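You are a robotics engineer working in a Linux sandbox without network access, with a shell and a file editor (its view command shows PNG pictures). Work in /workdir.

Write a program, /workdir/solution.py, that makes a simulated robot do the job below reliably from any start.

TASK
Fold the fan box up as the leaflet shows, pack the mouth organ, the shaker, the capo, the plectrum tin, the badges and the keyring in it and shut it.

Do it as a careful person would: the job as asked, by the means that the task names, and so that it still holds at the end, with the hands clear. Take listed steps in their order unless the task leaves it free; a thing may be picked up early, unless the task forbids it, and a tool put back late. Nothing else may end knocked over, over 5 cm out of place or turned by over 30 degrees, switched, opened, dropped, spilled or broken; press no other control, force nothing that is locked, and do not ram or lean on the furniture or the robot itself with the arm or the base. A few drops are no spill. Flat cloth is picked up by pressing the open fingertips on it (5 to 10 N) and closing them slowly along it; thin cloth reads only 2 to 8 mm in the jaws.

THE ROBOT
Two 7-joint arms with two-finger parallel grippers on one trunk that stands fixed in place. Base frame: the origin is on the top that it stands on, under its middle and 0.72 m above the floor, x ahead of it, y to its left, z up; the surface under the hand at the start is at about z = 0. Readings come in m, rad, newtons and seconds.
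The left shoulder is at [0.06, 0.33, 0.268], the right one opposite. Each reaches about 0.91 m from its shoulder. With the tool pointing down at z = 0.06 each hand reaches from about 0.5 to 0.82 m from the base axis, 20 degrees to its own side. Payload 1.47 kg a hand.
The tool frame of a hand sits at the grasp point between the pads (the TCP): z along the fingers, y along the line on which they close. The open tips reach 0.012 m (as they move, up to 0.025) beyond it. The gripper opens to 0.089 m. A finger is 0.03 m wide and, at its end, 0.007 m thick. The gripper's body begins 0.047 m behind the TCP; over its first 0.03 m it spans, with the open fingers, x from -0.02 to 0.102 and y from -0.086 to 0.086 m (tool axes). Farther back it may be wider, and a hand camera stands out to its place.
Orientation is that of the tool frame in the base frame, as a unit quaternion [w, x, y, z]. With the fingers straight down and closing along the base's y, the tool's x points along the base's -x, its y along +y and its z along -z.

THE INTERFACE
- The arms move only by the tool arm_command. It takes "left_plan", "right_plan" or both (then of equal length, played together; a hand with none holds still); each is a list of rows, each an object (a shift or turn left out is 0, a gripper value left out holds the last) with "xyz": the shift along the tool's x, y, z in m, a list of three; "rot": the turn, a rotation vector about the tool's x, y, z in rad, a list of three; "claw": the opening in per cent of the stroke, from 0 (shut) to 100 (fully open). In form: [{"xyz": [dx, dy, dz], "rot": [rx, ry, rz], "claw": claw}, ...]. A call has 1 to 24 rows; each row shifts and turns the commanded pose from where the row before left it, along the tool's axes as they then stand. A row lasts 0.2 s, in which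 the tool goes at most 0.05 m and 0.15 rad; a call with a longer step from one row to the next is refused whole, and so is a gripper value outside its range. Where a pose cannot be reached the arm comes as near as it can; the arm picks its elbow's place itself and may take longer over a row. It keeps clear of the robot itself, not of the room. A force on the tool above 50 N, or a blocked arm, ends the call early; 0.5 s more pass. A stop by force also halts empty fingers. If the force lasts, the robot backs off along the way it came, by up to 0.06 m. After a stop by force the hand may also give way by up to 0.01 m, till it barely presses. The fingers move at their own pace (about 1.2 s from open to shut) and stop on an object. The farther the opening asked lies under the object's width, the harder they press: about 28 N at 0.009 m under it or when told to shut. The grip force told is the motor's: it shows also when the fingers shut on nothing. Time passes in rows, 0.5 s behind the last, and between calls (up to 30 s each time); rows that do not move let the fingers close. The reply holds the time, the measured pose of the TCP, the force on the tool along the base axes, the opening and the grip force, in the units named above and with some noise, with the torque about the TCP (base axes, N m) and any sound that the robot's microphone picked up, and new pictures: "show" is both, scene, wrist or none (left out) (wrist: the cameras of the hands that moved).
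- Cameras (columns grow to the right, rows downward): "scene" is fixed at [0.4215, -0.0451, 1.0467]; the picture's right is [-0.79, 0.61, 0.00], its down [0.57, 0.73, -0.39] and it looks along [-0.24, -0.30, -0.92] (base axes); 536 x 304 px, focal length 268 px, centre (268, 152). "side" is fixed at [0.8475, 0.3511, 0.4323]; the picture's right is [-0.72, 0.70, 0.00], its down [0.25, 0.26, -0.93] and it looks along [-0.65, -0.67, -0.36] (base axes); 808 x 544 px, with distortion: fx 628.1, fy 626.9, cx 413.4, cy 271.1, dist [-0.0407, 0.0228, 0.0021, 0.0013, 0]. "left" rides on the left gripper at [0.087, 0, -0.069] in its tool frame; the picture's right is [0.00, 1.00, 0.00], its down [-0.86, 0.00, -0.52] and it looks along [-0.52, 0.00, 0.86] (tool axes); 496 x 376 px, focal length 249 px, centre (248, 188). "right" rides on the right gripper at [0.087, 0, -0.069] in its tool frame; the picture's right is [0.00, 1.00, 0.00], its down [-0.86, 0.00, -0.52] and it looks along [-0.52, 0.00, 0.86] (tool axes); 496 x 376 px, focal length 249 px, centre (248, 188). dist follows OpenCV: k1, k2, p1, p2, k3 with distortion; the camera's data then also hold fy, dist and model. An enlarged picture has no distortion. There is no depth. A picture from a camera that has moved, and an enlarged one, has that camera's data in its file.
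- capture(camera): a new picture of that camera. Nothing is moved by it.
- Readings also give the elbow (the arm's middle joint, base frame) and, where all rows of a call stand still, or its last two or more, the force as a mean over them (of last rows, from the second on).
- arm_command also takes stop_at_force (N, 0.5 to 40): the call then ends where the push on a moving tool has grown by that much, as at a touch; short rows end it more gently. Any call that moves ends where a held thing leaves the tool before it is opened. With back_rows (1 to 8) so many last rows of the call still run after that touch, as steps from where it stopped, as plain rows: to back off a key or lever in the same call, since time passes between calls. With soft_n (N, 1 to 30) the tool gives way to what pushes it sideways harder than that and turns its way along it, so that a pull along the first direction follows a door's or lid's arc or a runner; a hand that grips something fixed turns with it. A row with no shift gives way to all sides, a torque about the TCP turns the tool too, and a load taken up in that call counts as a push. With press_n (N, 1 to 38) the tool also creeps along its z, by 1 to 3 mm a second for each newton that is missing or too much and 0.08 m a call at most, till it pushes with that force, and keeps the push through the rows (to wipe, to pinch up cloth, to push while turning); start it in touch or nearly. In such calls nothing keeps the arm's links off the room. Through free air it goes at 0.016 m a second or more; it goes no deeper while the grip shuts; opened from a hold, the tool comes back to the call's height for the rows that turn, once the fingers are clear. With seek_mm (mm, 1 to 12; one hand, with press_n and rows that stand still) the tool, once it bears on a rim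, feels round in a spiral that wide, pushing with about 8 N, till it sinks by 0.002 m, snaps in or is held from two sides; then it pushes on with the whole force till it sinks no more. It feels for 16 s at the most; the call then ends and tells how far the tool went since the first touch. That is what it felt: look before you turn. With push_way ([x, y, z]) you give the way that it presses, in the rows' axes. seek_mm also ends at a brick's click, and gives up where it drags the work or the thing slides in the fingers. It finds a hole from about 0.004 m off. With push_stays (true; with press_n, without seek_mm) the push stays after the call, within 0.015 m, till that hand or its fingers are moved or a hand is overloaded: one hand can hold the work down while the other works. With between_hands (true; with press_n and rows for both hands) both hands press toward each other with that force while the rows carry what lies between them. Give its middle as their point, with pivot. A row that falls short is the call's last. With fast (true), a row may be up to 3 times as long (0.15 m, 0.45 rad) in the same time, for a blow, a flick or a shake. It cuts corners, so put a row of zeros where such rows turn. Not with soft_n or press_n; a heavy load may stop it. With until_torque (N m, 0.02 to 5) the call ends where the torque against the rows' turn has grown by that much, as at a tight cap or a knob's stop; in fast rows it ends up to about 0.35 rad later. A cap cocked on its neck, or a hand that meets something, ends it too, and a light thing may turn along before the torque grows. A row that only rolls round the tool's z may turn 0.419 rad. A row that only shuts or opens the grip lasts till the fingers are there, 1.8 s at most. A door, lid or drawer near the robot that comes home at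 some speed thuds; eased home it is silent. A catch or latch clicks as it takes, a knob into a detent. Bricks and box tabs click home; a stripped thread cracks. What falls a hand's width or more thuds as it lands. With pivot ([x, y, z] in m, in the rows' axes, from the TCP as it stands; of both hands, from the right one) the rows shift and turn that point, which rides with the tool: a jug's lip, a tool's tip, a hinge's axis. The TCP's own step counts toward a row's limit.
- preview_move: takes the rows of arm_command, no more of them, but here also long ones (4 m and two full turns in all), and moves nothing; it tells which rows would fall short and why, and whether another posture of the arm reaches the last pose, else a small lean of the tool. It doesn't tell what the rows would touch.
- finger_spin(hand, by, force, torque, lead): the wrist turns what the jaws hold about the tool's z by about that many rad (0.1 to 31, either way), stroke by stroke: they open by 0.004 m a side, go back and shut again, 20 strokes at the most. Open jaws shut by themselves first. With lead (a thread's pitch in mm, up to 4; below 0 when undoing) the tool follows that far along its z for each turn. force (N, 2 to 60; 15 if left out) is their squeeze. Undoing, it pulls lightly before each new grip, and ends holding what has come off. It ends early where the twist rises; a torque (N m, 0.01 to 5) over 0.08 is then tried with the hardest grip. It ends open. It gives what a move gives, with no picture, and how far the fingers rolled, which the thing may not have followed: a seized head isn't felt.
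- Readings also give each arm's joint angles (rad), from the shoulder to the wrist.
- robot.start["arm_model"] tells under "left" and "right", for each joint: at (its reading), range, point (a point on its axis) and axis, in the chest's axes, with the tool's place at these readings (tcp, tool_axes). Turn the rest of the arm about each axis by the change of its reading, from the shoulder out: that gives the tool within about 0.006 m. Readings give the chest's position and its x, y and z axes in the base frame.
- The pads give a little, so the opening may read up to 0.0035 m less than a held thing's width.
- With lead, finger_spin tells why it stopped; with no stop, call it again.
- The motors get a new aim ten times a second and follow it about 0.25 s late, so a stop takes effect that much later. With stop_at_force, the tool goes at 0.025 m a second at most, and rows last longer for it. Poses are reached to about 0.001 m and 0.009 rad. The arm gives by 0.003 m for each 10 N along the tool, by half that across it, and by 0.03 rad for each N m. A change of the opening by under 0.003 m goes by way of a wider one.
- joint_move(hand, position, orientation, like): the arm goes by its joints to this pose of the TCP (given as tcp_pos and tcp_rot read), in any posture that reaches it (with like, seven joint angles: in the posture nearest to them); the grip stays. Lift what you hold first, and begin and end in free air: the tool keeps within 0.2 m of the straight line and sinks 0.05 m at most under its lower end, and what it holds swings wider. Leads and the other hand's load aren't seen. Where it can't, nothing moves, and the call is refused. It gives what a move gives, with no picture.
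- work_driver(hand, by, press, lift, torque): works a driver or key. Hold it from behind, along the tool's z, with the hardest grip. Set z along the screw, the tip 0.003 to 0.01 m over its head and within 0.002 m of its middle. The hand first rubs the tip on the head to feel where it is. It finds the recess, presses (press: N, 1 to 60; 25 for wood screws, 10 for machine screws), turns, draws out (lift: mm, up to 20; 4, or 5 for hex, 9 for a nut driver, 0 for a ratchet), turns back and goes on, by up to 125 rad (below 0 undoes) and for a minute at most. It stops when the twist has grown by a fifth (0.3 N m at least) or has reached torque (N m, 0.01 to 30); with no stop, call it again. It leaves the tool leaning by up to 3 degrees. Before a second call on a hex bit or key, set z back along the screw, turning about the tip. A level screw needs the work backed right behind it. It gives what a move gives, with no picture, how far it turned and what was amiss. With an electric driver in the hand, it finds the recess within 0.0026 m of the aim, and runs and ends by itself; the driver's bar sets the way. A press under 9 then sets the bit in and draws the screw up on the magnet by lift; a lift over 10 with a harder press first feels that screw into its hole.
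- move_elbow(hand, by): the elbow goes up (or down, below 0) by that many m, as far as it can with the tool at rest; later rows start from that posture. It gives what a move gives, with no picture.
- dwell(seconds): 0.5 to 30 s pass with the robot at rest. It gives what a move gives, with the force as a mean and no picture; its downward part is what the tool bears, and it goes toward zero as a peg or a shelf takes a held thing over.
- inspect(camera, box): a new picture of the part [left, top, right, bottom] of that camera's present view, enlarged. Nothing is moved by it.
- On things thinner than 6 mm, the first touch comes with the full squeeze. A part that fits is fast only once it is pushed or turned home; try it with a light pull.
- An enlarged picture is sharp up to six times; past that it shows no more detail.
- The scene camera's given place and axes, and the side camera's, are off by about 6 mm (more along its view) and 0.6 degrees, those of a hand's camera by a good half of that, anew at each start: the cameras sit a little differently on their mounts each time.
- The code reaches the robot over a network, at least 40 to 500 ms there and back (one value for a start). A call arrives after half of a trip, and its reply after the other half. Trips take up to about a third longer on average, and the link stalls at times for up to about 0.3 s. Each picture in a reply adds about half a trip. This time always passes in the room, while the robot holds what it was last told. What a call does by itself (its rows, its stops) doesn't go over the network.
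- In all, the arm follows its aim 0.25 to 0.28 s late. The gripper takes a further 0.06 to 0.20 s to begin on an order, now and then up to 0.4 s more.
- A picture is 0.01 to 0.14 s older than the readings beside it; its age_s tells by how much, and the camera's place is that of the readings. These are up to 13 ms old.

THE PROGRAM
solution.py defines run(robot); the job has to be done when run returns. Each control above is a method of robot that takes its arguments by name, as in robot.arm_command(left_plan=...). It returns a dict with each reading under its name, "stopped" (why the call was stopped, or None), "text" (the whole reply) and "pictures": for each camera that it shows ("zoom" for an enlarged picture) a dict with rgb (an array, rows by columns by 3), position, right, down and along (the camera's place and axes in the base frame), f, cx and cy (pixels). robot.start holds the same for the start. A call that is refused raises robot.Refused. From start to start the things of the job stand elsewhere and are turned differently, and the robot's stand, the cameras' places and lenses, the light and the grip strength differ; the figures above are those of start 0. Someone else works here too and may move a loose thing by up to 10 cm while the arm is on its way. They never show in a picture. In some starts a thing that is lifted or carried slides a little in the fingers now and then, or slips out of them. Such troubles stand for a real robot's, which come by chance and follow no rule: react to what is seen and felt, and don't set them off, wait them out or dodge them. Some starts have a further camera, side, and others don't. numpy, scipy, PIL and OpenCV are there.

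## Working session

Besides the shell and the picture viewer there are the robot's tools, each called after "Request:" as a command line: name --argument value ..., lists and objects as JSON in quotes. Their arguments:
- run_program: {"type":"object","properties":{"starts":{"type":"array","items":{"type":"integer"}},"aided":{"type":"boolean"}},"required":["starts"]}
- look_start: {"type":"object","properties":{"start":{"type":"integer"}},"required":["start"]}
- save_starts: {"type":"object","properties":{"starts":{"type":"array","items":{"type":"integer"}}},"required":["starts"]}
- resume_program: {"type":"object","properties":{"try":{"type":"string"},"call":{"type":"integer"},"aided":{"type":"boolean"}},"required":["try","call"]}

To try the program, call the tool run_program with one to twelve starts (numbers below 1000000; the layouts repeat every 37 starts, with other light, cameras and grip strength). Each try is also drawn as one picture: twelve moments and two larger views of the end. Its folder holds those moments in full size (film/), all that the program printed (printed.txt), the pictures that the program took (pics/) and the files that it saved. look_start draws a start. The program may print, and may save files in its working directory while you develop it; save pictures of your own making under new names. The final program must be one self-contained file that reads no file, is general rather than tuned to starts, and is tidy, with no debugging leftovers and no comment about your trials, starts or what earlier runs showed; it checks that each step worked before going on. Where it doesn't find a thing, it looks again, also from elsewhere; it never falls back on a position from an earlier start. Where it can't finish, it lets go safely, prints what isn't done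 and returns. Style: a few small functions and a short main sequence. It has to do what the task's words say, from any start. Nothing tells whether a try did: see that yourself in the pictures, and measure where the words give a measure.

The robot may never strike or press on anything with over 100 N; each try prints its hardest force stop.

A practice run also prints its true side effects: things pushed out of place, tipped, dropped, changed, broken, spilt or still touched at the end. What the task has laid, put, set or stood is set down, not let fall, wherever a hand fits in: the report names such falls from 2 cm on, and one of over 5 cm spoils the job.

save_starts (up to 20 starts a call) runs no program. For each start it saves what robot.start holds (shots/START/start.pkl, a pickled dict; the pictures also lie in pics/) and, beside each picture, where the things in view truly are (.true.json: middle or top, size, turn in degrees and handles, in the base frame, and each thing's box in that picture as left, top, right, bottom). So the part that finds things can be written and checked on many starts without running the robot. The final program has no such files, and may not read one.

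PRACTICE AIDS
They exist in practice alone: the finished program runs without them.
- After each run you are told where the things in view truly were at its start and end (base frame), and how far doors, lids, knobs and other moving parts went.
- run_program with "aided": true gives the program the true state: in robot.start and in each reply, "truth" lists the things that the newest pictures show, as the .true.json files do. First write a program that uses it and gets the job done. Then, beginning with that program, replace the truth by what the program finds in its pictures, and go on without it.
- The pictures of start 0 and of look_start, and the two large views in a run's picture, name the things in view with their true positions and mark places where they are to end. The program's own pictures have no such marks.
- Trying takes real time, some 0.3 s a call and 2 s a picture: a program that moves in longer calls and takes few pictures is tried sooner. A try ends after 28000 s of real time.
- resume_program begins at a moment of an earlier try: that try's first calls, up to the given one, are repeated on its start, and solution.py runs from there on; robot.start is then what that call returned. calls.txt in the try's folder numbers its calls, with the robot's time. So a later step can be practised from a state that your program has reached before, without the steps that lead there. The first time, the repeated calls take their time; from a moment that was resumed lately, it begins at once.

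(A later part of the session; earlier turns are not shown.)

```bash
cd /workdir && for s in 11 15 6; do echo == $s; grep -v "check\|left the tool\|route" runs/057_start$s/log.txt | cut -c1-200 | awk '/tabs/{c++} c<2{print}' | head -60; done
```

```text
== 11
t  68 n 27   box (0.2561, 0.0143, 9.2) agree 0.96 err [1.1 0.3] 0.2 
t  68 n 27 STAGE ['right side', 'left side'] real 108
t  68 n 27   station ['left side', 'right side', 'right front ear'] 0.032 (0.3200, -0.0400, 9.2) real 118
t 110 n 43   box (0.3030, -0.0237, 8.8) agree 0.89 err [ 2.  -0.7] -0.2 
t 110 n 43   plan left 7 43 room 0.030
t 147 n 64     edge 0.011 [15.01  2.07 -0.63]
t 183 n 87   box (0.3004, -0.0253, 9.5) agree 0.92 err [ 1.4 -0.3] -0.5 rs=95/94 rfe=-44/-42 rbe=-42/-42
t 183 n 87   plan left 0 1 room 0.018
t 222 n106     edge 0.0041 [-16.33  -1.13   7.52]
t 256 n128   box (0.3009, -0.0250, 9.1) agree 0.85 err [ 0.9 -0. ] 0.1 rs=95/94 rfe=-43/-42 rbe=-42/-42 ls=94/93 lfe=-41/-42 lbe=-45
t 256 n128 STAGE ['right front ear', 'left front ear'] real 371
t 256 n128   plan right 0 23 room 0.047
t 296 n148   box (0.3007, -0.0245, 9.1) agree 0.90 err [0.7 0.5] 0.1 rs=89/88 rfe=80/81 rbe=-42/-42 ls=94/93 lfe=-41/-42 lbe=-45
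t 296 n148   plan right 5 48 room 0.040
t 326 n161       stopped ['right_plan'] stopped in row 23 (left hand): the force on the tool passed its limit at 50 N (the readings are from after the stop); the commanded pose is now the measured one
t 326 n161 TROUBLE the right hand was stopped (stopped in row 23 (left hand): the force on the tool passed its limit at 50 N (the readings are from after the stop); the commanded pose is now the measu
t 335 n167   box (0.3323, 0.0351, 15.2) agree 0.93 err [ 1.3 -0.9] 0.2 rs=89 rfe=80/81 rbe=-40/-42 ls=94/93 lfe=3/5 lbe=-42/-42
t 335 n167   plan right 12 35 room 0.044
t 380 n188   box (0.3318, 0.0357, 15.3) agree 0.85 err [ 1.8 -1.3] 0.3 rs=90/88 rfe=82/80 rbe=-41/-42 ls=86/85 lfe=80/80 lbe=-43
t 380 n188 STAGE ['right back ear', 'left back ear'] real 559
t 380 n188   plan left 5 28 room 0.042
t 418 n208   box (0.3314, 0.0354, 15.2) agree 0.85 err [ 1.4 -0.6] 0.2 rs=90/88 rfe=81/80 rbe=-41/-42 ls=90/88 lfe=80/80 lbe=76/79
t 418 n208   plan left 0 28 room 0.036
t 456 n228   box (0.3301, 0.0345, 15.5) agree 0.82 err [ 2.1 -0.5] 0.5 rs=90/88 rfe=80/80 rbe=80/82 ls=89/88 lfe=80/80 lbe=76/79
t 456 n228 STAGE ['front wall'] real 675
t 456 n228   plan right 0 12 room 0.044
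t 488 n245     edge 0.0015 [  4.65 -14.78   4.46]
t 508 n257   box (0.3294, 0.0351, 15.0) agree 0.94 err [1.4 0.1] 0.0 fw=46/42 rim=-2/11 rs=87 rfe=80/81 rbe=80/82 ls=86/85 lfe=80/81 lbe=76/78
t 508 n257 STAGE ['inner wall'] real 760
t 508 n257   plan right 0 None room 0.072
t 535 n272   box (0.3291, 0.0338, 15.2) agree 0.94 err [ 1.1 -0.2] 0.2 fw=38/35 rim=-2/46 iw=54/8 rs=87/85 rfe=76/80 rbe=80/81 ls=86/85 lfe=77/80 lbe=77
t 535 n272 STAGE ['right side', 'left side'] real 814
t 535 n272   plan right 3 None room 0.093
t 561 n285   box (0.3296, 0.0342, 15.2) agree 0.84 err [0.6 0.2] 0.2 fw=37/35 rim=-2/46 iw=55/8 rs=92/90 rfe=83/85 rbe=80/81 ls=86/85 lfe=76/80 lbe=76
t 561 n285   plan right 3 None room 0.069
t 584 n298   box (0.3307, 0.0342, 15.3) agree 0.84 err [1.7 0.2] 0.3 fw=37/34 rim=-2/46 iw=55/8 rs=92/90 rfe=82/85 rbe=80/81 ls=91/90 lfe=84/85 lbe=77
t 584 n298 STAGE ['tabs'] real 892
t 584 n298   plan right 0 19 room 0.040
t 649 n336       heard: click, click
t 658 n342   box (0.3301, 0.0304, 15.3) agree 0.77 err [1.1 0.4] 0.3 fw=87/90 rim=54/81 iw=92/98 rs=92/90 rfe=82/90 rbe=80/81 ls=91/90 lfe=84/90 lbe=77
t 658 n342   plan right 2 40 room 0.035
t 726 n383   box (0.3318, 0.0274, 15.3) agree 0.74 err [0.8 0.4] 0.3 fw=87/90 rim=58/82 iw=90/97 rs=92/90 rfe=82/90 rbe=80/81 ls=91/90 lfe=84/90 lbe=77
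t 726 n383   plan right 0 19 room 0.038
t 798 n423   box (0.3338, 0.0252, 15.6) agree 0.76 err [0.8 0.2] -0.4 fw=87/90 rim=54/83 iw=85/96 rs=92/90 rfe=82/90 rbe=80/81 ls=91/90 lfe=84/90 lbe=77
t 798 n423   plan right 2 40 room 0.037
t 868 n467   box (0.3356, 0.0168, 15.1) agree 0.75 err [0.6 0.8] 0.1 fw=87/89 rim=55/86 iw=89/93 rs=92/90 rfe=82/90 rbe=80/81 ls=91/90 lfe=84/90 lbe=77
t 868 n467   plan right 2 0 room 0.030
t 931 n506   box (0.3367, 0.0139, 14.9) agree 0.75 err [1.7 0.9] -0.1 fw=87/90 rim=53/86 iw=93/93 rs=93/90 rfe=82/90 rbe=80/81 ls=91/90 lfe=84/90 lbe=77
t 931 n506   plan right 0 40 room 0.035
t 998 n547   box (0.3368, 0.0120, 14.9) agree 0.76 err [1.8 1. ] -0.1 fw=87/90 rim=56/86 iw=90/93 rs=92/90 rfe=82/90 rbe=80/81 ls=91/90 lfe=84/90 lbe=76
t 998 n547   plan right 2 19 room 0.061
t1069 n586   box (0.3380, 0.0092, 14.6) agree 0.74 err [1.  0.2] -0.4 fw=87/90 rim=57/86 iw=91/94 rs=92/90 rfe=82/90 rbe=80/81 ls=91/90 lfe=84/90 lbe=77
t1069 n586 TROUBLE the card does not stay
t1069 n586 END real 1522
== 15
t  62 n 28   box (0.0663, 0.1579, 177.0) agree 0.94 err [-1.7 -0.1] -0.0 
t  62 n 28 STAGE ['right side', 'left side'] real 81
t  62 n 28   station ['right side', 'left side', 'right front ear'] 0.000 (0.3400, 0.0400, 177.0) real 96
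t  62 n 28   station ['right side'] 0.000 (0.3400, 0.0400, 177.0) real 100
t  62 n 28   plan left 1 7 room 0.012
t 106 n 39 TROUBLE the left arm finds no way
t 118 n 45   box (0.0663, 0.1565, 176.9) agree 0.93 err [-0.7  0.5] -0.1 
t 118 n 45   station ['left side', 'right side', 'right front ear'] 0.000 (0.3000, 0.0800, 176.9) real 164
t 118 n 45   station ['left side'] 0.000 (0.3000, 0.1200, 176.9) real 173
t 118 n 45   plan right 6 37 room 0.011
t 163 n 54       stopped ['left_plan'] stopped in row 13 (left hand): the force on the tool passed its limit at 51 N (the readings are from after the stop); the commanded pose is now the measured one
t 163 n 54 TROUBLE the left hand was stopped (stopped in row 13 (left hand): the force on the tool passed its limit at 51 N (the readings are from after the stop); the commanded pose is now the measur
t 170 n 60   box (0.0664, 0.1565, 176.9) agree 0.93 err [-0.6  0.5] -0.1 ls=4/0
t 170 n 60   station ['left side', 'right side', 'right front ear'] 0.000 (0.3000, 0.0800, 176.9) real 237
t 170 n 60   station ['left side'] 0.000 (0.3000, 0.1200, 176.9) real 243
t 170 n 60   plan right 9 37 room 0.011
t 216 n 75 TROUBLE the left hand finds no hold on the card
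t 223 n 81   box (0.0691, 0.1576, 176.8) agree 0.92 err [-0.9 -0.4] -0.2 ls=3/0
t 223 n 81   station ['left side', 'right side', 'right front ear'] 0.000 (0.3400, 0.0400, 176.8) real 309
t 223 n 81   station ['left side'] 0.000 (0.2800, 0.0000, 176.8) real 316
t 223 n 81 TROUBLE there is no place at which the arms have room for the left side
t 247 n 85   box (0.0689, 0.1579, 176.8) agree 0.93 err [-1.1 -0.1] -0.2 ls=5/0
t 247 n 85   station ['left side', 'right side', 'right front ear'] 0.000 (0.3400, 0.0400, 176.8) real 355
t 247 n 85   station ['left side'] 0.000 (0.2800, 0.0000, 176.8) real 360
t 247 n 85 TROUBLE there is no place at which the arms have room for the left side
t 270 n 89   box (0.0689, 0.1579, 176.8) agree 0.93 err [-1.1 -0.1] -0.2 ls=5/0
t 270 n 89   station ['left side', 'right side', 'right front ear'] 0.000 (0.3400, 0.0400, 176.8) real 391
t 270 n 89   station ['left side'] 0.000 (0.2800, 0.0000, 176.8) real 396
t 270 n 89 TROUBLE there is no place at which the arms have room for the left side
t 290 n 93   box (0.0687, 0.1579, 176.9) agree 0.94 err [-1.3 -0.1] -0.1 ls=5/0
t 290 n 93   station ['left side', 'right side', 'right front ear'] 0.000 (0.3400, 0.0400, 176.9) real 425
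t 290 n 93   station ['left side'] 0.000 (0.2800, 0.0000, 176.9) real 432
t 290 n 93 TROUBLE there is no place at which the arms have room for the left side
t 312 n 97   box (0.0690, 0.1579, 176.8) agree 0.93 err [-1.  -0.1] -0.2 ls=4/0
t 312 n 97   station ['left side', 'right side', 'right front ear'] 0.000 (0.3400, 0.0400, 176.8) real 462
t 312 n 97   station ['left side'] 0.000 (0.2800, 0.0000, 176.8) real 466
t 312 n 97 TROUBLE there is no place at which the arms have room for the left side
t 330 n101   box (0.0685, 0.1578, 176.9) agree 0.94 err [-1.5 -0.2] -0.1 ls=4/0
t 330 n101   station ['left side', 'right side', 'right front ear'] 0.000 (0.3400, 0.0400, 176.9) real 492
t 330 n101   station ['left side'] 0.000 (0.2800, 0.0000, 176.9) real 499
t 330 n101 TROUBLE there is no place at which the arms have room for the left side
t 354 n105   box (0.0689, 0.1579, 176.8) agree 0.93 err [-1.1 -0.1] -0.2 ls=4/0
t 354 n105   station ['left side', 'right side', 'right front ear'] 0.000 (0.3400, 0.0400, 176.8) real 539
t 354 n105   station ['left side'] 0.000 (0.2800, 0.0000, 176.8) real 546
t 354 n105 TROUBLE there is no place at which the arms have room for the left side
t 382 n109   box (0.0685, 0.1579, 176.9) agree 0.94 err [-1.5 -0.1] -0.1 ls=4/0
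t 382 n109 TROUBLE there is no place at which the arms have room for the left side
t 382 n109 END real 568
== 6
t  64 n 27   box (0.3124, 0.1817, 50.5) agree 0.94 err [ 0.4 -2.3] -0.5 
t  64 n 27 STAGE ['right side', 'left side'] real 80
t  64 n 27   plan right 6 37 room 0.044
t 109 n 46     edge 0.0047 [ -9.99 -13.03  13.07]
t 145 n 68   box (0.3126, 0.1825, 50.7) agree 0.96 err [ 0.6 -2.5] -0.3 ls=94/93 lfe=-44/-42 lbe=-43/-42
t 145 n 68   plan left 5 9 room 0.037
t 184 n 86     edge 0.0027 [10.61 12.99  4.09]
t 219 n107   box (0.3102, 0.1814, 50.1) agree 0.94 err [ 0.2 -2.6] 0.1 rs=90/90 rfe=-40 rbe=-39/-39 ls=94/93 lfe=-44/-42 lbe=-43/-42
t 219 n107 STAGE ['right front ear', 'left front ear'] real 267
t 219 n107   plan right 12 33 room 0.050
t 259 n127   box (0.2866, 0.1966, 34.9) agree 0.90 err [ 0.6 -2.4] -0.1 rs=86/86 rfe=-39 rbe=-37/-39 ls=95/94 lfe=95/94 lbe=-41
t 259 n127   plan right 2 17 room 0.020
t 305 n147   box (0.2852, 0.1970, 34.5) agree 0.83 err [ 0.2 -3. ] -0.5 rs=84/83 rfe=78/79 rbe=-40/-39 ls=94/94 lfe=95/94 lbe=-43
t 305 n147 STAGE ['right back ear', 'left back ear'] real 399
t 305 n147   plan left 5 40 room 0.051
t 346 n168   box (0.2862, 0.1998, 34.8) agree 0.91 err [ 0.2 -2.2] -0.2 rs=84/83 rfe=79/78 rbe=80/82 ls=95/94 lfe=95/94 lbe=-43
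t 346 n168   plan right 3 47 room 0.018
t 374 n181       right hand out of reach, approached as far as the arm can: row 8 (row 8: the arm would meet the robot's body; short by 0.004 m and 0.0 rad)
t 374 n181 TROUBLE the right hand was stopped (fell short)
t 382 n187   box (0.2908, 0.2012, 34.6) agree 0.93 err [ 0.8 -2.8] -0.4 rs=84/83 rfe=79/78 rbe=80/81 ls=93/92 lfe=91/55
t 382 n187   plan right 3 54 room 0.020
t 411 n201       right hand out of reach, approached as far as the arm can: row 9 (row 9: the arm would meet the robot's body; short by 0.007 m and 0.0 rad)
t 411 n201 TROUBLE the right hand was stopped (fell short)
t 420 n207   box (0.2995, 0.2033, 34.5) agree 0.97 err [ 0.5 -2.7] 0.5 rs=84/83 rfe=79/78 rbe=80/81 ls=93/92 lfe=56/55
t 420 n207   plan right 3 47 room 0.024
t 461 n229   box (0.3028, 0.2044, 33.9) agree 0.81 err [ 0.8 -2.6] -0.1 rs=84 rfe=78/78 rbe=80/81 ls=95/75 lfe=56/55 lbe=76/82
t 461 n229 STAGE ['front wall'] real 609
t 461 n229   plan right 0 12 room 0.044
t 499 n249     edge 0.0056 [  7.54 -10.61   3.96]
t 519 n261   box (0.3015, 0.2048, 33.5) agree 0.80 err [-0.5 -2.2] -0.5 fw=42/38 rim=5/17 iw=8/1 rs=82 rfe=78/79 rbe=81/81 ls=99/73 lfe=56/67 lbe=62/82
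t 519 n261 STAGE ['inner wall'] real 691
t 519 n261   plan left 2 None room 0.062
t 551 n276   box (0.3019, 0.2037, 33.5) agree 0.96 err [-0.1 -1.3] -0.5 fw=36/31 rim=7/50 iw=43/3 rs=82 rfe=78/78 rbe=80/81 ls=82/81 lfe=70/72 lbe=81/82
t 551 n276 STAGE ['right side', 'left side'] real 744
t 551 n276   plan left 0 None room 0.065
t 580 n289   box (0.2999, 0.2025, 33.1) agree 0.94 err [-0.1 -2.5] 0.1 fw=36/31 rim=6/50 iw=44/3 rs=88 rfe=85/85 rbe=81/81 ls=82/81 lfe=71/71 lbe=81/82
t 580 n289   plan right 0 None room 0.051
t 604 n303   box (0.3005, 0.2018, 33.0) agree 0.94 err [-0.5 -2.2] -0.0 fw=31/26 rim=6/50 iw=44/3 rs=86 rfe=80/80 rbe=81/81 ls=86/85 lfe=74/75 lbe=81/82
t 604 n303 STAGE ['tabs'] real 821
t 604 n303   plan right 0 19 room 0.025
t 669 n341       heard: click, click
t 678 n347   box (0.3024, 0.1973, 32.8) agree 0.82 err [-1.6 -1.7] -0.2 fw=90/90 rim=33/80 iw=96/99 rs=90 rfe=80/90 rbe=80/80 ls=91/90 lfe=74/90 lbe=81/81
t 678 n347   plan right 2 38 room 0.034
t 744 n387   box (0.3060, 0.1929, 32.1) agree 0.91 err [-1.  -2.1] 0.1 fw=89/90 rim=97/83 iw=28/96 rs=90 rfe=83/90 rbe=80/80 ls=91/90 lfe=74/90 lbe=81/81
t 744 n387   plan right 1 26 room 0.027
t 814 n429   box (0.3119, 0.1831, 32.5) agree 0.89 err [-1.1 -1.9] -0.5 fw=89/90 rim=97/84 iw=26/96 rs=90 rfe=83/90 rbe=80/80 ls=92/90 lfe=74/90 lbe=81/81
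t 814 n429   plan right 0 19 room 0.031
t 884 n470   box (0.3139, 0.1791, 32.4) agree 0.91 err [-1.1 -1.9] -0.6 fw=89/90 rim=99/84 iw=26/95 rs=89 rfe=83/90 rbe=80/80 ls=92/90 lfe=77/90 lbe=81/81
t 884 n470   plan right 2 19 room 0.033
t 957 n513   box (0.3196, 0.1708, 31.8) agree 0.90 err [-0.4 -2.2] -0.2 fw=89/90 rim=100/84 iw=25/95 rs=90 rfe=83/90 rbe=80/80 ls=92/90 lfe=77/90 lbe=80/81
t 957 n513   plan right 1 32 room 0.025
t1028 n554   box (0.3216, 0.1658, 32.1) agree 0.92 err [-1.4 -2.2] 0.1 fw=89/90 rim=101/84 iw=24/95 rs=89 rfe=83/90 rbe=80/80 ls=92/90 lfe=79/90 lbe=81/81
t1028 n554   plan right 0 0 room 0.026
t1103 n596   box (0.3227, 0.1622, 31.9) agree 0.92 err [-1.3 -1.8] -0.1 fw=88/90 rim=102/85 iw=23/94 rs=89 rfe=83/90 rbe=80/80 ls=92/90 lfe=79/90 lbe=81/81
t1103 n596 TROUBLE the card does not stay
t1103 n596 END real 1457
```

```bash
cd /workdir && grep -E "^n(3[3-9]|4[01]) " runs/057_start2/moves.txt | cut -c1-200; echo; grep -E "^n(10[1-8]) " runs/057_start8/moves.txt| cut -c1-200; echo; grep -E "^n(34[4-9]|35[0-3]) " runs/057_start8/moves.txt| cut -c1-200;  echo; grep -E "^n(7[0-9]|8[01]) " runs/057_start0/moves.txt| cut -c1-200
```

```text
n33 t87 arm_c ['l2'] l p[0.2009 0.1266 0.1104] F[-0.1  0.7  0.5] o0.0000 | r p[ 0.3298 -0.4802  0.36  ] F[ 0.   0.3 -1.3] o0.0887
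n34 t91 arm_c ['l3'] l p[0.2402 0.1332 0.0388] F[-1.  -0.5 -0.5] o0.0000 | r p[ 0.3298 -0.4803  0.36  ] F[0.6 0.2 0.7] o0.0887
n36 t93 arm_c ['l4'] l p[0.2411 0.1338 0.0389] F[ 0.03 -0.03 -0.1 ] o0.0000 | r p[ 0.3298 -0.4803  0.3599] F[ 0.25 -0.08 -0.09] o0.0887
n37 t96 arm_c ['l12'] l p[0.2456 0.1359 0.0309] F[-6.83  8.15 41.06] o0.0000 | r p[ 0.3297 -0.4803  0.36  ] F[-0.36  0.06  0.15] o0.0887
n38 t98 arm_c ['l5'] l p[0.2456 0.1361 0.0311] F[-3.13 -3.16 19.69] o0.0000 | r p[ 0.3298 -0.4802  0.36  ] F[ 0.25  0.27 -0.35] o0.0887
n39 t100 arm_c ['l5'] l p[0.2458 0.1361 0.0308] F[-11.63   3.89  42.86] o0.0000 | r p[ 0.3297 -0.4803  0.36  ] F[-0.09 -0.22  0.29] o0.0887
n40 t101 arm_c ['l5'] l p[0.2461 0.1378 0.0311] F[-3.43 -6.08 15.32] o0.0000 | r p[ 0.3298 -0.4802  0.36  ] F[-0.18 -0.02  0.03] o0.0887
n41 t103 arm_c ['l5'] l p[0.2458 0.1373 0.0315] F[-7.38  7.31 46.95] o0.0000 | r p[ 0.3298 -0.4803  0.3599] F[0.22 0.14 0.88] o0.0887

n101 t219 joint l l p[0.3246 0.2083 0.1502] F[ 0.1 -0.1  0.3] o0.0504 | r p[0.376  0.0979 0.2627] F[ 0.4 -0.4 -0.5] o0.0000
n102 t220 arm_c ['l1'] l p[0.3244 0.2081 0.1499] F[-0.12  0.19 -0.17] o0.0002 | r p[0.3759 0.098  0.2627] F[ 0.13  0.08 -0.33] o0.0000
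n104 t222 arm_c ['l2'] l p[0.3172 0.1867 0.112 ] F[0.  1.3 0.2] o0.0002 | r p[0.3759 0.098  0.2627] F[ 0.5 -0.5 -0.2] o0.0000
n105 t225 arm_c ['l3'] l p[0.3063 0.1481 0.0424] F[ 0.2 -0.9  0.6] o0.0002 | r p[0.3759 0.098  0.2627] F[ 0.6  0.3 -0.6] o0.0000
n107 t227 arm_c ['l4'] l p[0.3063 0.1484 0.0416] F[0.44 0.04 0.13] o0.0002 | r p[0.3759 0.098  0.2627] F[0.09 0.01 0.11] o0.0000
n108 t230 arm_c ['l13'] l p[0.304  0.142  0.0314] F[-13.7    0.71  50.04] o0.0002 | r p[0.376  0.098  0.2626] F[ 0.   -1.07  0.11] o0.0000

n344 t650 arm_c ['l3'] l p[0.3248 0.2376 0.0411] F[-0.5 -0.4 -0.2] o0.0002 | r p[0.3639 0.0795 0.2588] F[0.6 0.4 0.1] o0.0498
n346 t652 arm_c ['l4'] l p[0.3248 0.2374 0.039 ] F[-0.09 -0.21 -0.09] o0.0002 | r p[0.3639 0.0795 0.2588] F[0.14 0.05 0.11] o0.0498
n347 t654 arm_c ['l9'] l p[0.3286 0.2396 0.0292] F[-5.5  -1.79 19.45] o0.0002 | r p[0.3639 0.0795 0.2588] F[-0.02 -0.09 -0.18] o0.0498
n348 t656 arm_c ['l4'] l p[0.3281 0.2397 0.0296] F[2.58 0.04 6.25] o0.0002 | r p[0.3639 0.0795 0.2588] F[-0.05 -0.35 -0.12] o0.0498
n349 t657 arm_c ['l4'] l p[0.3282 0.2396 0.0291] F[-4.46  0.22 21.86] o0.0002 | r p[0.3638 0.0795 0.2589] F[-0.13  0.12  0.15] o0.0498
n350 t658 arm_c ['l4'] l p[0.3277 0.2394 0.0296] F[1.44 2.35 7.1 ] o0.0002 | r p[0.3639 0.0795 0.2588] F[-0.02 -0.08  0.3 ] o0.0498
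n351 t660 arm_c ['l4'] l p[0.3278 0.2394 0.0293] F[-3.02 -2.39 17.33] o0.0002 | r p[0.3638 0.0795 0.2588] F[-0.06  0.15 -0.02] o0.0498
n352 t661 arm_c ['l3'] l p[0.3276 0.2394 0.0295] F[1.66 0.17 9.71] o0.0002 | r p[0.3639 0.0795 0.2588] F[ 0.   -0.34  0.31] o0.0498
n353 t662 arm_c ['l3'] l p[0.3277 0.2395 0.0294] F[-1.81 -3.09 15.63] o0.0002 | r p[0.3638 0.0795 0.2588] F[-0.28 -0.11 -0.08] o0.0498

n71 t162 arm_c ['r2'] l p[ 0.2953 -0.0549  0.2656] F[0.6 0.  0. ] o0.0000 | r p[ 0.2423 -0.1508  0.1106] F[ 0.1  0.4 -0.7] o0.0000
n72 t166 arm_c ['r3'] l p[ 0.2953 -0.0548  0.2656] F[0.3 0.  0.1] o0.0000 | r p[ 0.2757 -0.1693  0.0404] F[ 0.6 -0.3  0.1] o0.0000
n74 t168 arm_c ['r4'] l p[ 0.2953 -0.0548  0.2656] F[ 0.04  0.31 -0.07] o0.0000 | r p[ 0.2762 -0.1696  0.0394] F[-0.01 -0.17 -0.17] o0.0000
n75 t172 arm_c ['r12'] l p[ 0.2952 -0.0548  0.2657] F[-0.02 -0.05  0.58] o0.0000 | r p[ 0.2804 -0.1726  0.0306] F[ -3.55 -11.51  43.2 ] o0.0000
n76 t173 arm_c ['r5'] l p[ 0.2952 -0.0548  0.2657] F[0.08 0.29 0.39] o0.0000 | r p[ 0.2805 -0.1728  0.0308] F[-1.97 -0.91 21.92] o0.0000
n77 t175 arm_c ['r4'] l p[ 0.2952 -0.0548  0.2657] F[-0.21 -0.31  0.03] o0.0000 | r p[ 0.2805 -0.1725  0.0306] F[-5.08 -8.81 39.15] o0.0000
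n78 t176 arm_c ['r4'] l p[ 0.2952 -0.0549  0.2656] F[ 0.05 -0.11  0.12] o0.0000 | r p[ 0.2804 -0.1728  0.0309] F[ 2.56  0.31 15.94] o0.0000
n79 t178 arm_c ['r5'] l p[ 0.2952 -0.0547  0.2657] F[-0.37 -0.43  0.4 ] o0.0000 | r p[ 0.2806 -0.1724  0.0306] F[ -6.11 -11.57  46.76] o0.0000
n80 t180 arm_c ['r6'] l p[ 0.2952 -0.0548  0.2656] F[ 0.17  0.14 -0.04] o0.0000 | r p[ 0.2806 -0.1726  0.0309] F[-1.4  -0.31 18.13] o0.0000
n81 t182 arm_c ['r5'] l p[ 0.2952 -0.0547  0.2657] F[-0.25  0.33 -0.35] o0.0000 | r p[ 0.2806 -0.1723  0.0306] F[-4.78 -9.02 39.53] o0.0000
```

```bash
cd /workdir && sed -n '/n148/,/n167/p' runs/057_start11/log.txt | cut -c1-150; awk '{n=substr($1,2)+0} n>=149&&n<=163' runs/057_start11/moves.txt | cut -c1-200; echo; sed -n '/n178/,/n198/p' runs/057_start2/log.txt | cut -c1-150;  awk '{n=substr($1,2)+0} n>=179&&n<=195' runs/057_start2/moves.txt | cut -c1-200; echo; sed -n '/n107/,/n127/p' runs/057_start6/log.txt | cut -c1-150; awk '{n=substr($1,2)+0} n>=108&&n<=124' runs/057_start6/moves.txt | cut -c1-200
```

```text
t 296 n148   box (0.3007, -0.0245, 9.1) agree 0.90 err [0.7 0.5] 0.1 rs=89/88 rfe=80/81 rbe=-42/-42 ls=94/93 lfe=-41/-42 lbe=-45
t 296 n148   plan right 5 48 room 0.040
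t 303 n150     check 5 0.88
t 308 n153     check 10 0.62
t 315 n157     check 5 0.88
t 320 n160     check 10 0.83
t 326 n161       stopped ['right_plan'] stopped in row 23 (left hand): the force on the tool passed its limit at 50 N (the readings are from after the
t 326 n161 TROUBLE the right hand was stopped (stopped in row 23 (left hand): the force on the tool passed its limit at 50 N (the readings are from af
t 335 n167   box (0.3323, 0.0351, 15.2) agree 0.93 err [ 1.3 -0.9] 0.2 rs=89 rfe=80/81 rbe=-40/-42 ls=94/93 lfe=3/5 lbe=-42/-42
n149 t303 joint l l p[0.3213 0.1232 0.15  ] F[0.6 0.1 0.7] o0.0000 | r p[ 0.2968 -0.0696  0.2544] F[-0.6  0.4  0.1] o0.0001
n151 t304 arm_c ['l2'] l p[0.3186 0.115  0.1101] F[ 0.3 -0.6  0.3] o0.0000 | r p[ 0.2968 -0.0696  0.2544] F[-0.4  0.2  0.7] o0.0001
n152 t308 arm_c ['l3'] l p[0.314  0.1009 0.0404] F[-0.4 -0.1 -0.1] o0.0000 | r p[ 0.2967 -0.0696  0.2544] F[-0.4 -0.1  0.2] o0.0001
n154 t310 arm_c ['l4'] l p[0.3138 0.101  0.0386] F[ 0.11 -0.12 -0.03] o0.0000 | r p[ 0.2967 -0.0696  0.2544] F[ 0.17 -0.35  0.14] o0.0001
n155 t312 arm_c ['l9'] l p[0.3149 0.0981 0.0293] F[-1.6   1.74 12.31] o0.0000 | r p[ 0.2967 -0.0696  0.2545] F[ 0.08  0.15 -0.3 ] o0.0001
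n156 t315 joint r l p[0.3149 0.098  0.0293] F[-1.5  1.4 11.6] o0.0000 | r p[ 0.2174 -0.116   0.1503] F[ 0.2 -0.3  0. ] o0.0001
n158 t316 arm_c ['r2'] l p[0.3149 0.098  0.0293] F[-1.7  1.2 11.7] o0.0000 | r p[ 0.2034 -0.1181  0.111 ] F[ 0.  -0.1 -0.3] o0.0001
n159 t320 arm_c ['r3'] l p[0.3149 0.098  0.0293] F[-0.9  1.4 12. ] o0.0000 | r p[ 0.1778 -0.1234  0.0401] F[ 1.2 -0.2 -0.5] o0.0001
n161 t326 arm_c ['r24'] l p[0.316  0.102  0.0299] F[0.3 0.3 1.1] o0.0000 | r p[ 0.2514 -0.0946  0.0411] F[-0.2 -0.7  0.6] o0.0001
n162 t327 arm_c ['l4'] l p[0.3229 0.1262 0.156 ] F[0.2 0.  0.1] o0.0000 | r p[ 0.2508 -0.0946  0.0411] F[-0.4 -0.2  0.5] o0.0001
n163 t329 arm_c ['r3'] l p[0.323  0.1261 0.1558] F[-0.1 -0.7  0.3] o0.0000 | r p[ 0.2894 -0.0901  0.1498] F[0.2 0.  0.9] o0.0001

t 360 n178   box (0.3183, 0.0832, 9.7) agree 0.89 err [0.3 2.2] -0.3 rs=92/93 rfe=-40/-41 rbe=-40/-41 ls=91/90 lfe=-40/-40 lbe=-42
t 360 n178 STAGE ['right front ear', 'left front ear'] real 490
t 360 n178   plan right 0 23 room 0.062
t 368 n180     check 5 0.96
t 373 n183     check 10 0.73
t 380 n187     check 5 0.87
t 385 n190     check 10 0.89
t 399 n198   box (0.3185, 0.1147, 14.6) agree 0.80 err [0.5 0.7] 0.6 rs=92/91 rfe=48/49 rbe=-39/-41 ls=91/89 lfe=-41/-40 lbe=-45
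n179 t368 joint l l p[0.341  0.2809 0.15  ] F[ 0.   0.3 -0.3] o0.0000 | r p[0.3181 0.0378 0.254 ] F[ 0.5 -0.2  0.6] o0.0000
n181 t369 arm_c ['l2'] l p[0.3373 0.2586 0.1078] F[ 1.5  0.3 -0.9] o0.0000 | r p[0.318  0.0378 0.254 ] F[ 0.1 -0.7 -1.2] o0.0000
n182 t373 arm_c ['l3'] l p[0.3305 0.2187 0.0419] F[-0.3  0.4 -0.2] o0.0000 | r p[0.318  0.0378 0.254 ] F[-0.2  0.5 -0.1] o0.0000
n184 t375 arm_c ['l4'] l p[0.3303 0.2185 0.041 ] F[-0.05  0.   -0.21] o0.0000 | r p[0.318  0.0378 0.254 ] F[-0.13 -0.24 -0.28] o0.0000
n185 t377 arm_c ['l10'] l p[0.3317 0.214  0.0307] F[-2.94 -1.38 15.  ] o0.0000 | r p[0.318  0.0378 0.2541] F[ 0.08 -0.06  0.17] o0.0000
n186 t380 joint r l p[0.3317 0.2139 0.0307] F[-2.9  0.7 14.9] o0.0000 | r p[0.4726 0.0246 0.15  ] F[ 0.2 -0.6 -0.5] o0.0000
n188 t381 arm_c ['r2'] l p[0.3317 0.2139 0.0307] F[-2.   1.2 14.7] o0.0000 | r p[0.4728 0.0235 0.1101] F[ 0.1 -0.6  0. ] o0.0000
n189 t385 arm_c ['r3'] l p[0.3317 0.2139 0.0307] F[-2.8  2.  15.2] o0.0000 | r p[0.4729 0.0245 0.0396] F[0.1 0.8 0.4] o0.0000
n191 t391 arm_c ['r24'] l p[0.3329 0.2164 0.0307] F[-3.3  7.7 15.5] o0.0000 | r p[ 0.3884 -0.0001  0.0397] F[ 0.  -0.5 -0.2] o0.0000
n192 t392 arm_c ['r1'] l p[0.3329 0.2162 0.0307] F[-1.6  5.7 16.5] o0.0000 | r p[ 0.3973 -0.0165  0.0386] F[ 0.1 -1.2 -0.6] o0.0000
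n193 t394 arm_c ['r3'] l p[0.333  0.216  0.0307] F[-1.4  4.8 16.1] o0.0000 | r p[ 0.3969 -0.0189  0.1489] F[-1.1  0.  -0.2] o0.0000
n194 t395 arm_c ['l4'] l p[0.3383 0.2841 0.1501] F[-0.3  0.   0.8] o0.0000 | r p[ 0.3967 -0.019   0.1485] F[0.2 0.7 0.4] o0.0000
n195 t398 joint l l p[0.3135 0.2519 0.2537] F[-0.1 -0.7  0.3] o0.0000 | r p[ 0.3967 -0.019   0.1485] F[-0.8  0.   1.2] o0.0000

t 219 n107   box (0.3102, 0.1814, 50.1) agree 0.94 err [ 0.2 -2.6] 0.1 rs=90/90 rfe=-40 rbe=-39/-39 ls=94/93 lfe=-44/-42 lbe=-43/-42
t 219 n107 STAGE ['right front ear', 'left front ear'] real 267
t 219 n107   plan right 12 33 room 0.050
t 227 n109     check 5 0.97
t 232 n112     check 10 0.83
t 239 n116     check 5 0.93
t 244 n119     check 10 0.83
t 259 n127   box (0.2866, 0.1966, 34.9) agree 0.90 err [ 0.6 -2.4] -0.1 rs=86/86 rfe=-39 rbe=-37/-39 ls=95/94 lfe=95/94 lbe=-41
n108 t227 joint l l p[0.3805 0.2557 0.1494] F[ 0.4 -0.3 -0.7] o0.0000 | r p[0.278  0.0925 0.2428] F[ 0.7  0.7 -0.1] o0.0000
n110 t228 arm_c ['l2'] l p[0.3577 0.2467 0.1093] F[0.3 0.5 0. ] o0.0000 | r p[0.2778 0.0926 0.2427] F[ 0.4 -0.4  0.3] o0.0000
n111 t232 arm_c ['l3'] l p[0.3202 0.2319 0.0401] F[-0.5  0.1 -0.6] o0.0000 | r p[0.2778 0.0925 0.2427] F[ 0.3  0.7 -0.6] o0.0000
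n113 t234 arm_c ['l4'] l p[0.3208 0.2308 0.0395] F[ 0.24  0.03 -0.07] o0.0000 | r p[0.2778 0.0925 0.2427] F[ 0.16  0.18 -0.08] o0.0000
n114 t237 arm_c ['l9'] l p[0.3182 0.2277 0.0309] F[-0.25 -2.17 10.93] o0.0000 | r p[0.2778 0.0925 0.2427] F[ 0.11 -0.21  0.  ] o0.0000
n115 t239 joint r l p[0.3182 0.2278 0.0309] F[-0.3 -1.9 10.9] o0.0000 | r p[0.2809 0.0183 0.15  ] F[-0.4 -0.5 -0.4] o0.0000
n117 t240 arm_c ['r2'] l p[0.3182 0.2278 0.0309] F[-0.8 -2.4 10.4] o0.0000 | r p[0.2805 0.0197 0.1092] F[ 0.7 -0.2 -0.1] o0.0000
n118 t244 arm_c ['r3'] l p[0.3182 0.2278 0.0309] F[ 0.1 -1.8 11.8] o0.0000 | r p[0.2817 0.0194 0.0394] F[ 0.3 -0.6 -0.5] o0.0000
n120 t250 arm_c ['r24'] l p[0.3154 0.2298 0.0305] F[-5.3  4.1 14.1] o0.0000 | r p[0.3517 0.0765 0.0398] F[-0.4  0.3 -0.6] o0.0000
n121 t251 arm_c ['r1'] l p[0.3155 0.2298 0.0305] F[-4.4  2.5 13.7] o0.0000 | r p[0.3593 0.0605 0.0402] F[-0.3  0.2  0.5] o0.0000
n122 t252 arm_c ['r3'] l p[0.3156 0.2297 0.0305] F[-5.1  2.1 14.2] o0.0000 | r p[0.3576 0.0592 0.1513] F[ 0.4 -0.3  0.3] o0.0000
n123 t254 arm_c ['l4'] l p[0.382  0.2585 0.1507] F[ 0.6 -0.2 -0.1] o0.0000 | r p[0.3579 0.0595 0.1515] F[-0.3  0.2 -0.9] o0.0000
n124 t256 joint l l p[0.2972 0.283  0.2658] F[0.  0.7 0.5] o0.0000 | r p[0.3579 0.0595 0.1515] F[-0.7 -0.2 -0.5] o0.0000
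```

```bash
cd /workdir && ls runs/057_start2 | grep -v "look.jpg\|state.pkl"; cat runs/057_start2/printed.txt | head; grep -n "" runs/057_start2/calls.txt | sed -n '186,194p' | cut -c1-260; ls runs/057_start2/pics | head -5;  ls runs/057_start2/pics | wc -l; for s in 0 2 8 11; do echo == 056 $s; grep " box (" runs/056_start$s/log.txt | cut -c1-150 | head -14; done
```

```text
calls.txt
film
film.png
log.txt
moves.txt
pics
printed.txt
solution.py
t 103 n 41 TROUBLE the left hand was stopped (stopped in row 5 (left hand): the force on the tool passed its limit at 53 N (the readings are from afte
t 140 n 57 TROUBLE the left hand was stopped (stopped in row 5 (left hand): the force on the tool passed its limit at 50 N (the readings are from afte
t1163 n614 TROUBLE the card does not stay
Stopped, because the card does not stay. Not done: tabs, right wing, left wing, flap, back wall, mouth organ, shaker, capo, plectrum tin, badges, keyring, lid.
t1163 n614 END real 1599
186:186 379.8 s joint_move
187:187 380.0 s capture
188:188 381.2 s arm_command
189:189 385.4 s arm_command
190:190 385.6 s capture
191:191 391.2 s arm_command
192:192 392.1 s arm_command
193:193 393.6 s arm_command
194:194 395.2 s arm_command
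000_left.json
000_left.png
000_right.json
000_right.png
000_scene.json
260
== 056 0
t  63 n 27   box (0.3150, -0.1464, 61.1) agree 0.95 err [0.  0.6] 0.1 
t 128 n 59   box (0.3134, -0.1431, 60.3) agree 0.95 err [-0.6  0.9] 0.3 ls=87/85 lfe=-38/-34 lbe=-35/-34
t 196 n 92   box (0.3124, -0.1445, 60.4) agree 0.95 err [0.4 0.5] 0.4 rs=90/91 rfe=-40 rbe=-40/-41 ls=87/85 lfe=-37/-34 lbe=-35/-34
t 225 n106   box (0.3121, -0.1440, 60.4) agree 0.95 err [0.1 0. ] 0.4 rs=86/87 rfe=84/84 rbe=-39/-41 ls=87/85 lfe=-38/-34 lbe=-35/-34
t 260 n120   box (0.3120, -0.1435, 60.5) agree 0.94 err [-0.   0.5] 0.5 rs=86/87 rfe=84/84 rbe=-39/-41 ls=83/82 lfe=82/82 lbe=-34/-34
t 294 n133   box (0.3116, -0.1433, 60.4) agree 0.92 err [0.6 0.7] 0.4 rs=83/84 rfe=83/84 rbe=82/84 ls=83/82 lfe=82/82 lbe=-34/-34
t 324 n147   box (0.3114, -0.1429, 60.4) agree 0.92 err [-0.6  1.1] 0.4 rs=83/84 rfe=83/84 rbe=83/84 ls=82/81 lfe=82/82 lbe=80/81
t 348 n160   box (0.2987, -0.0393, 40.5) agree 0.91 err [-0.3  0.7] 0.5 rs=88/90 rfe=86/84 rbe=82/84 ls=82/81 lfe=83/82 lbe=82/81
t 410 n189   box (0.2984, -0.0390, 40.2) agree 0.94 err [-0.6  1. ] 0.2 fw=44/43 rim=2/10 rs=88 rfe=84/84 rbe=82/84 ls=82/81 lfe=83/82 lbe=83/81
t 436 n202   box (0.2959, -0.0388, 40.4) agree 0.93 err [-1.1  1.2] 0.4 fw=33/34 rim=9/42 iw=47/13 rs=87 rfe=83/83 rbe=82/83 ls=82/81 lfe=82/81 lbe=83
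t 457 n213   box (0.2951, -0.0397, 40.5) agree 0.93 err [-0.9  1.3] 0.5 fw=34/34 rim=8/42 iw=48/13 rs=90 rfe=85/85 rbe=82/83 ls=82/81 lfe=80/81 lbe=83
t 479 n225   box (0.2955, -0.0390, 40.5) agree 0.93 err [-1.5  1. ] -0.5 fw=35/34 rim=6/41 iw=47/13 rs=90/90 rfe=83/85 rbe=82/83 ls=88 lfe=82/82 lbe=7
== 056 2
t  62 n 28   box (0.2668, 0.1901, 10.7) agree 0.96 err [-0.2  1.1] -0.3 
t 145 n 70   box (0.2660, 0.1894, 9.8) agree 0.89 err [0.  1.4] -0.2 rs=93/93 rfe=-40/-41 rbe=-41/-41
t 173 n 85   box (0.2653, 0.1839, 9.9) agree 0.91 err [0.3 1.9] -0.1 rs=94/93 rfe=-40/-41 rbe=-41/-41 lbe=4
t 212 n105   box (0.3188, 0.1244, 7.1) agree 0.98 err [0.8 2.4] 0.1 rs=86/86 rfe=-39 rbe=-44 lfe=3 lbe=3/0
t 267 n126   box (0.3215, 0.1240, 7.6) agree 0.92 err [0.5 2. ] -0.4 rs=87/86 rfe=-42/-41 rbe=-42/-41
t 346 n160   box (0.3202, 0.1273, 7.9) agree 0.92 err [0.2 2.3] -0.1 rs=87/86 rfe=-41 rbe=-42/-41 ls=95/94 lfe=-41/-41 lbe=-37/-41
t 376 n174   box (0.3191, 0.1271, 7.9) agree 0.93 err [0.1 2.1] -0.1 rs=88/87 rfe=83/85 rbe=-41/-41 ls=96/94 lfe=-40/-41 lbe=-38
t 403 n187   box (0.3188, 0.1268, 8.0) agree 0.92 err [-0.2  1.8] 0.0 rs=88/87 rfe=84/85 rbe=-41/-41 ls=87/85 lfe=83/85 lbe=-44
t 435 n201   box (0.3188, 0.1264, 8.1) agree 0.93 err [0.8 1.4] 0.1 rs=85/84 rfe=83/85 rbe=86/86 ls=86/85 lfe=83/85 lbe=-44
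t 473 n215   box (0.3185, 0.1267, 8.1) agree 0.91 err [0.5 1.7] 0.1 rs=85/84 rfe=83/85 rbe=86/86 ls=77/76 lfe=83/85 lbe=83/84
t 574 n257   box (0.3154, 0.1333, 7.7) agree 0.94 err [0.4 2.3] -0.3 rim=-3 rs=85/84 rfe=82/85 rbe=85/85 ls=77/76 lfe=83/85 lbe=83/84
t 644 n283   box (0.3139, 0.1357, 7.4) agree 0.96 err [-0.1  1.7] 0.4 fw=47/44 rim=3/12 rs=85 rfe=83/85 rbe=85/85 ls=78/76 lfe=83/85 lbe=83/84
t 666 n296   box (0.3134, 0.1350, 7.4) agree 0.95 err [0.4 2. ] 0.4 fw=39/37 rim=8/47 iw=44/5 rs=85/84 rfe=82/84 rbe=85/85 ls=78/76 lfe=81/84 lbe=83
t 686 n307   box (0.3153, 0.1349, 7.7) agree 0.95 err [0.3 1.9] -0.3 fw=39/37 rim=7/47 iw=45/5 rs=91/90 rfe=82/86 rbe=85/85 ls=78/76 lfe=81/84 lbe=83
== 056 8
t  61 n 27   box (0.1588, 0.1346, 353.0) agree 0.96 err [-0.2 -2.4] 0.0 
t 134 n 65   box (0.1593, 0.1356, 353.0) agree 0.96 err [-0.7 -3.4] 0.0 rs=90/92 rfe=-39/-40 rbe=-39/-40
t 162 n 78   box (0.3608, 0.1201, 352.9) agree 0.91 err [ 0.8 -1.9] -0.1 rs=91/90 rfe=-42/-40 rbe=-39/-40
t 217 n110   box (0.3584, 0.1230, 352.9) agree 0.90 err [ 0.4 -3. ] -0.1 rs=91/90 rfe=-42/-40 rbe=-39/-40 ls=-18/83 lfe=33 lbe=28/-31
t 249 n126   box (0.3611, 0.1228, 352.8) agree 0.87 err [ 0.1 -2.2] -0.2 rs=91/90 rfe=-43/-40 rbe=-39/-40 ls=-19/83 lfe=44 lbe=22/-24
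t 281 n142   box (0.3618, 0.1229, 353.0) agree 0.87 err [-0.2 -2.1] -0.0 rs=91/90 rfe=-42/-40 rbe=-38/-40 ls=-18/83 lfe=-63 lbe=21/-24
t 312 n158   box (0.3621, 0.1229, 352.9) agree 0.93 err [ 0.1 -3.1] -0.1 rs=89/88 rfe=-43/-40 rbe=-39/-40 ls=-18/83 lfe=-41 lbe=21/-24
t 396 n208   box (0.3595, 0.1228, 352.4) agree 0.91 err [-0.5 -2.2] -0.6 rs=89/88 rfe=-42/-40 rbe=-38/-40 ls=-18/83 lfe=19 lbe=16/-17
t 429 n224   box (0.3591, 0.1232, 352.0) agree 0.95 err [ 0.1 -2.8] -0.0 rs=89/88 rfe=-42/-40 rbe=-38/-40 ls=0/68 lfe=15 lbe=13/-11
t 493 n259   box (0.3558, 0.1274, 351.9) agree 0.89 err [-0.2 -2.6] -0.1 rs=89/88 rfe=-42/-40 rbe=-38/-40 ls=-20/86 lfe=-52 lbe=34/-38
t 523 n275   box (0.3555, 0.1276, 351.9) agree 0.88 err [-0.5 -2.4] -0.1 rs=89/88 rfe=-42/-40 rbe=-38/-40 ls=-21/86 lfe=-52 lbe=34/-38
== 056 11
t  62 n 27   box (0.2560, 0.0143, 9.2) agree 0.95 err [1.  0.3] 0.2 
t  89 n 39   box (0.3012, 0.0064, 8.9) agree 0.90 err [2.2 0.4] -0.1 
t 147 n 70   box (0.2993, 0.0065, 9.0) agree 0.91 err [1.3 0.5] 0.0 rs=86/84 rfe=-30/-31 rbe=-32/-31
t 210 n102   box (0.2972, 0.0100, 9.7) agree 0.93 err [1.2 0. ] -0.3 rs=85/84 rfe=-31/-31 rbe=-32/-31 ls=91/91 lfe=-41/-40 lbe=-44
t 238 n115   box (0.2969, 0.0105, 9.6) agree 0.89 err [0.9 0.5] -0.4 rs=82/81 rfe=84/84 rbe=-32/-31 ls=92/90 lfe=-40/-40 lbe=-43
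t 270 n130   box (0.3148, 0.0692, 12.8) agree 0.94 err [ 1.8 -1.8] -0.2 rs=86 rfe=85/84 rbe=-28/-28 ls=92/91 lfe=4/7 lbe=-39/-40
t 302 n144   box (0.3131, 0.0715, 12.8) agree 0.88 err [1.1 0.5] -0.2 rs=86/84 rfe=83/84 rbe=-29/-28 ls=88/86 lfe=80/82 lbe=-43
t 332 n158   box (0.3131, 0.0705, 12.7) agree 0.90 err [1.1 0.5] -0.3 rs=79/78 rfe=83/84 rbe=82/83 ls=87/86 lfe=80/82 lbe=-44
t 361 n172   box (0.3083, 0.0700, 14.5) agree 0.90 err [1.3 1. ] -0.5 rs=79/78 rfe=83/84 rbe=82/83 ls=79/78 lfe=80/82 lbe=80/81
t 402 n193   box (0.3078, 0.0713, 14.2) agree 0.95 err [1.8 0.3] 0.2 fw=47/42 rim=-1/11 rs=79 rfe=84/84 rbe=81/83 ls=79/78 lfe=81/82 lbe=79/81
t 427 n206   box (0.3068, 0.0702, 14.2) agree 0.94 err [1.8 0.2] 0.2 fw=36/34 rim=11/47 iw=42/8 rs=79/78 rfe=82/83 rbe=81/82 ls=80/78 lfe=79/81 lbe=79
t 447 n217   box (0.3081, 0.0703, 14.4) agree 0.94 err [1.1 0.3] 0.4 fw=36/34 rim=11/47 iw=43/8 rs=86 rfe=84/84 rbe=80/82 ls=80/78 lfe=79/81 lbe=79/80
t 466 n228   box (0.3101, 0.0706, 14.3) agree 0.94 err [1.1 0.6] 0.3 fw=36/34 rim=10/47 iw=44/8 rs=86/85 rfe=84/84 rbe=81/82 ls=91/90 lfe=84/86 lbe=79
```

```bash
cd /workdir && grep -v "check\|route" runs/057_start0/log.txt | cut -c1-200 | tail -42; ls runs/057_start0/film runs/057_start0/*.jpg
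```

```text
t  73 n 27   box (0.3151, -0.1464, 61.1) agree 0.95 err [0.1 0.6] 0.1 
t  73 n 27 STAGE ['right side', 'left side'] real 109
t  73 n 27   plan right 7 37 room 0.037
t 117 n 46     edge 0.0 [ -6.82 -19.49   9.73]
t 151 n 67   box (0.3128, -0.1408, 60.3) agree 0.95 err [-0.2  0.2] 0.3 ls=91/90 lfe=-44/-39 lbe=-39/-39
t 151 n 67   plan left 11 38 room 0.030
t 182 n 81 TROUBLE the right hand finds no hold on the card
t 188 n 87   box (0.3122, -0.1403, 60.2) agree 0.94 err [0.2 0.7] 0.2 ls=91/90 lfe=-44/-39 lbe=-39/-39
t 188 n 87   plan right 8 38 room 0.029
t 232 n107     edge 0.0086 [ 7.76 14.22  2.21]
t 273 n130   box (0.3079, -0.1320, 59.9) agree 0.94 err [-0.1  1. ] -0.1 rs=91/92 rfe=-40 rbe=-39/-41 ls=91/90 lfe=-44/-39 lbe=-39/-39
t 273 n130 STAGE ['right front ear', 'left front ear'] real 377
t 273 n130   plan right 3 35 room 0.042
t 322 n151   box (0.3077, -0.1317, 59.9) agree 0.93 err [-0.3  0.3] -0.1 rs=91/92 rfe=-40 rbe=-39/-41 ls=86/85 lfe=80/80 lbe=-40/-39
t 322 n151   plan right 0 55 room 0.040
t 359 n171   box (0.3075, -0.1315, 59.8) agree 0.94 err [-0.5  0.5] -0.2 rs=86/87 rfe=80/81 rbe=-39/-40 ls=86/85 lfe=80/80 lbe=-39/-39
t 359 n171 STAGE ['right back ear', 'left back ear'] real 496
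t 359 n171   plan left 12 55 room 0.063
t 398 n191   box (0.3076, -0.1317, 59.8) agree 0.92 err [0.6 0.3] -0.2 rs=83/84 rfe=81/81 rbe=80/82 ls=86/85 lfe=80/80 lbe=-39/-39
t 398 n191   plan left 13 55 room 0.034
t 442 n211   box (0.3072, -0.1317, 59.7) agree 0.91 err [0.2 0.3] -0.3 rs=83/84 rfe=80/81 rbe=80/82 ls=88/87 lfe=79/80 lbe=77/79
t 442 n211 STAGE ['front wall'] real 618
t 442 n211   plan right 0 12 room 0.044
t 476 n228     edge 0.0024 [11.47 -7.18  0.21]
t 497 n240   box (0.3071, -0.1303, 59.5) agree 0.93 err [0.1 0.7] 0.5 fw=44/44 rim=1/4 rs=82/83 rfe=80 rbe=81/81 ls=85/84 lfe=80/80 lbe=77/78
t 497 n240 STAGE ['inner wall'] real 700
t 497 n240   plan right 2 None room 0.086
t 528 n255   box (0.3027, -0.1288, 59.8) agree 0.92 err [-1.3  1.2] -0.2 fw=32/36 rim=9/5 iw=47/48 rs=82/83 rfe=78 rbe=82/81 ls=85/84 lfe=77/79 lbe=77/78
t 528 n255 STAGE ['right side', 'left side'] real 754
t 528 n255   plan left 3 None room 0.093
t 555 n269   box (0.3022, -0.1300, 59.7) agree 0.93 err [-1.8  1. ] -0.3 fw=32/36 rim=6/5 iw=49/48 rs=88/90 rfe=83 rbe=83/81 ls=85/84 lfe=77/79 lbe=78/78
t 555 n269   plan left 0 None room 0.053
t 578 n282   box (0.3025, -0.1293, 59.8) agree 0.94 err [-1.5  0.7] -0.2 fw=32/36 rim=4/5 iw=51/48 rs=88/90 rfe=84 rbe=83/81 ls=92/90 lfe=82/85 lbe=78/78
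t 578 n282 STAGE ['tabs'] real 833
t 578 n282   plan right 0 22 room 0.030
t 617 n303       stopped ['right_plan'] stopped in row 4 (right hand): the held thing left the tool; the commanded pose is now the measured one
t 619 n305       stopped ['right_plan'] stopped in row 3 (right hand): the held thing left the tool; the commanded pose is now the measured one
t 622 n308       stopped ['right_plan'] stopped in row 3 (right hand): the held thing left the tool; the commanded pose is now the measured one
t 650 n326 TROUBLE the right hand finds no hold on the card
t 659 n330       stopped joint_move stopped (right hand): the held thing left the tool; the commanded pose is now the measured one
t 659 n330 TROUBLE the right hand was stopped (stopped (right hand): the held thing left the tool; the commanded pose is now the measured one)
t 659 n330 END real 998
runs/057_start0/0027_look.jpg
runs/057_start0/0067_look.jpg
runs/057_start0/0087_look.jpg
runs/057_start0/0130_look.jpg
runs/057_start0/0151_look.jpg
runs/057_start0/0171_look.jpg
runs/057_start0/0191_look.jpg
runs/057_start0/0211_look.jpg
runs/057_start0/0240_look.jpg
runs/057_start0/0255_look.jpg
runs/057_start0/0269_look.jpg
runs/057_start0/0282_look.jpg

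runs/057_start0/film:
00_0s.png
01_26s.png
02_73s.png
03_106s.png
04_134s.png
05_168s.png
06_223s.png
07_286s.png
08_357s.png
09_442s.png
10_551s.png
11_659s.png
```

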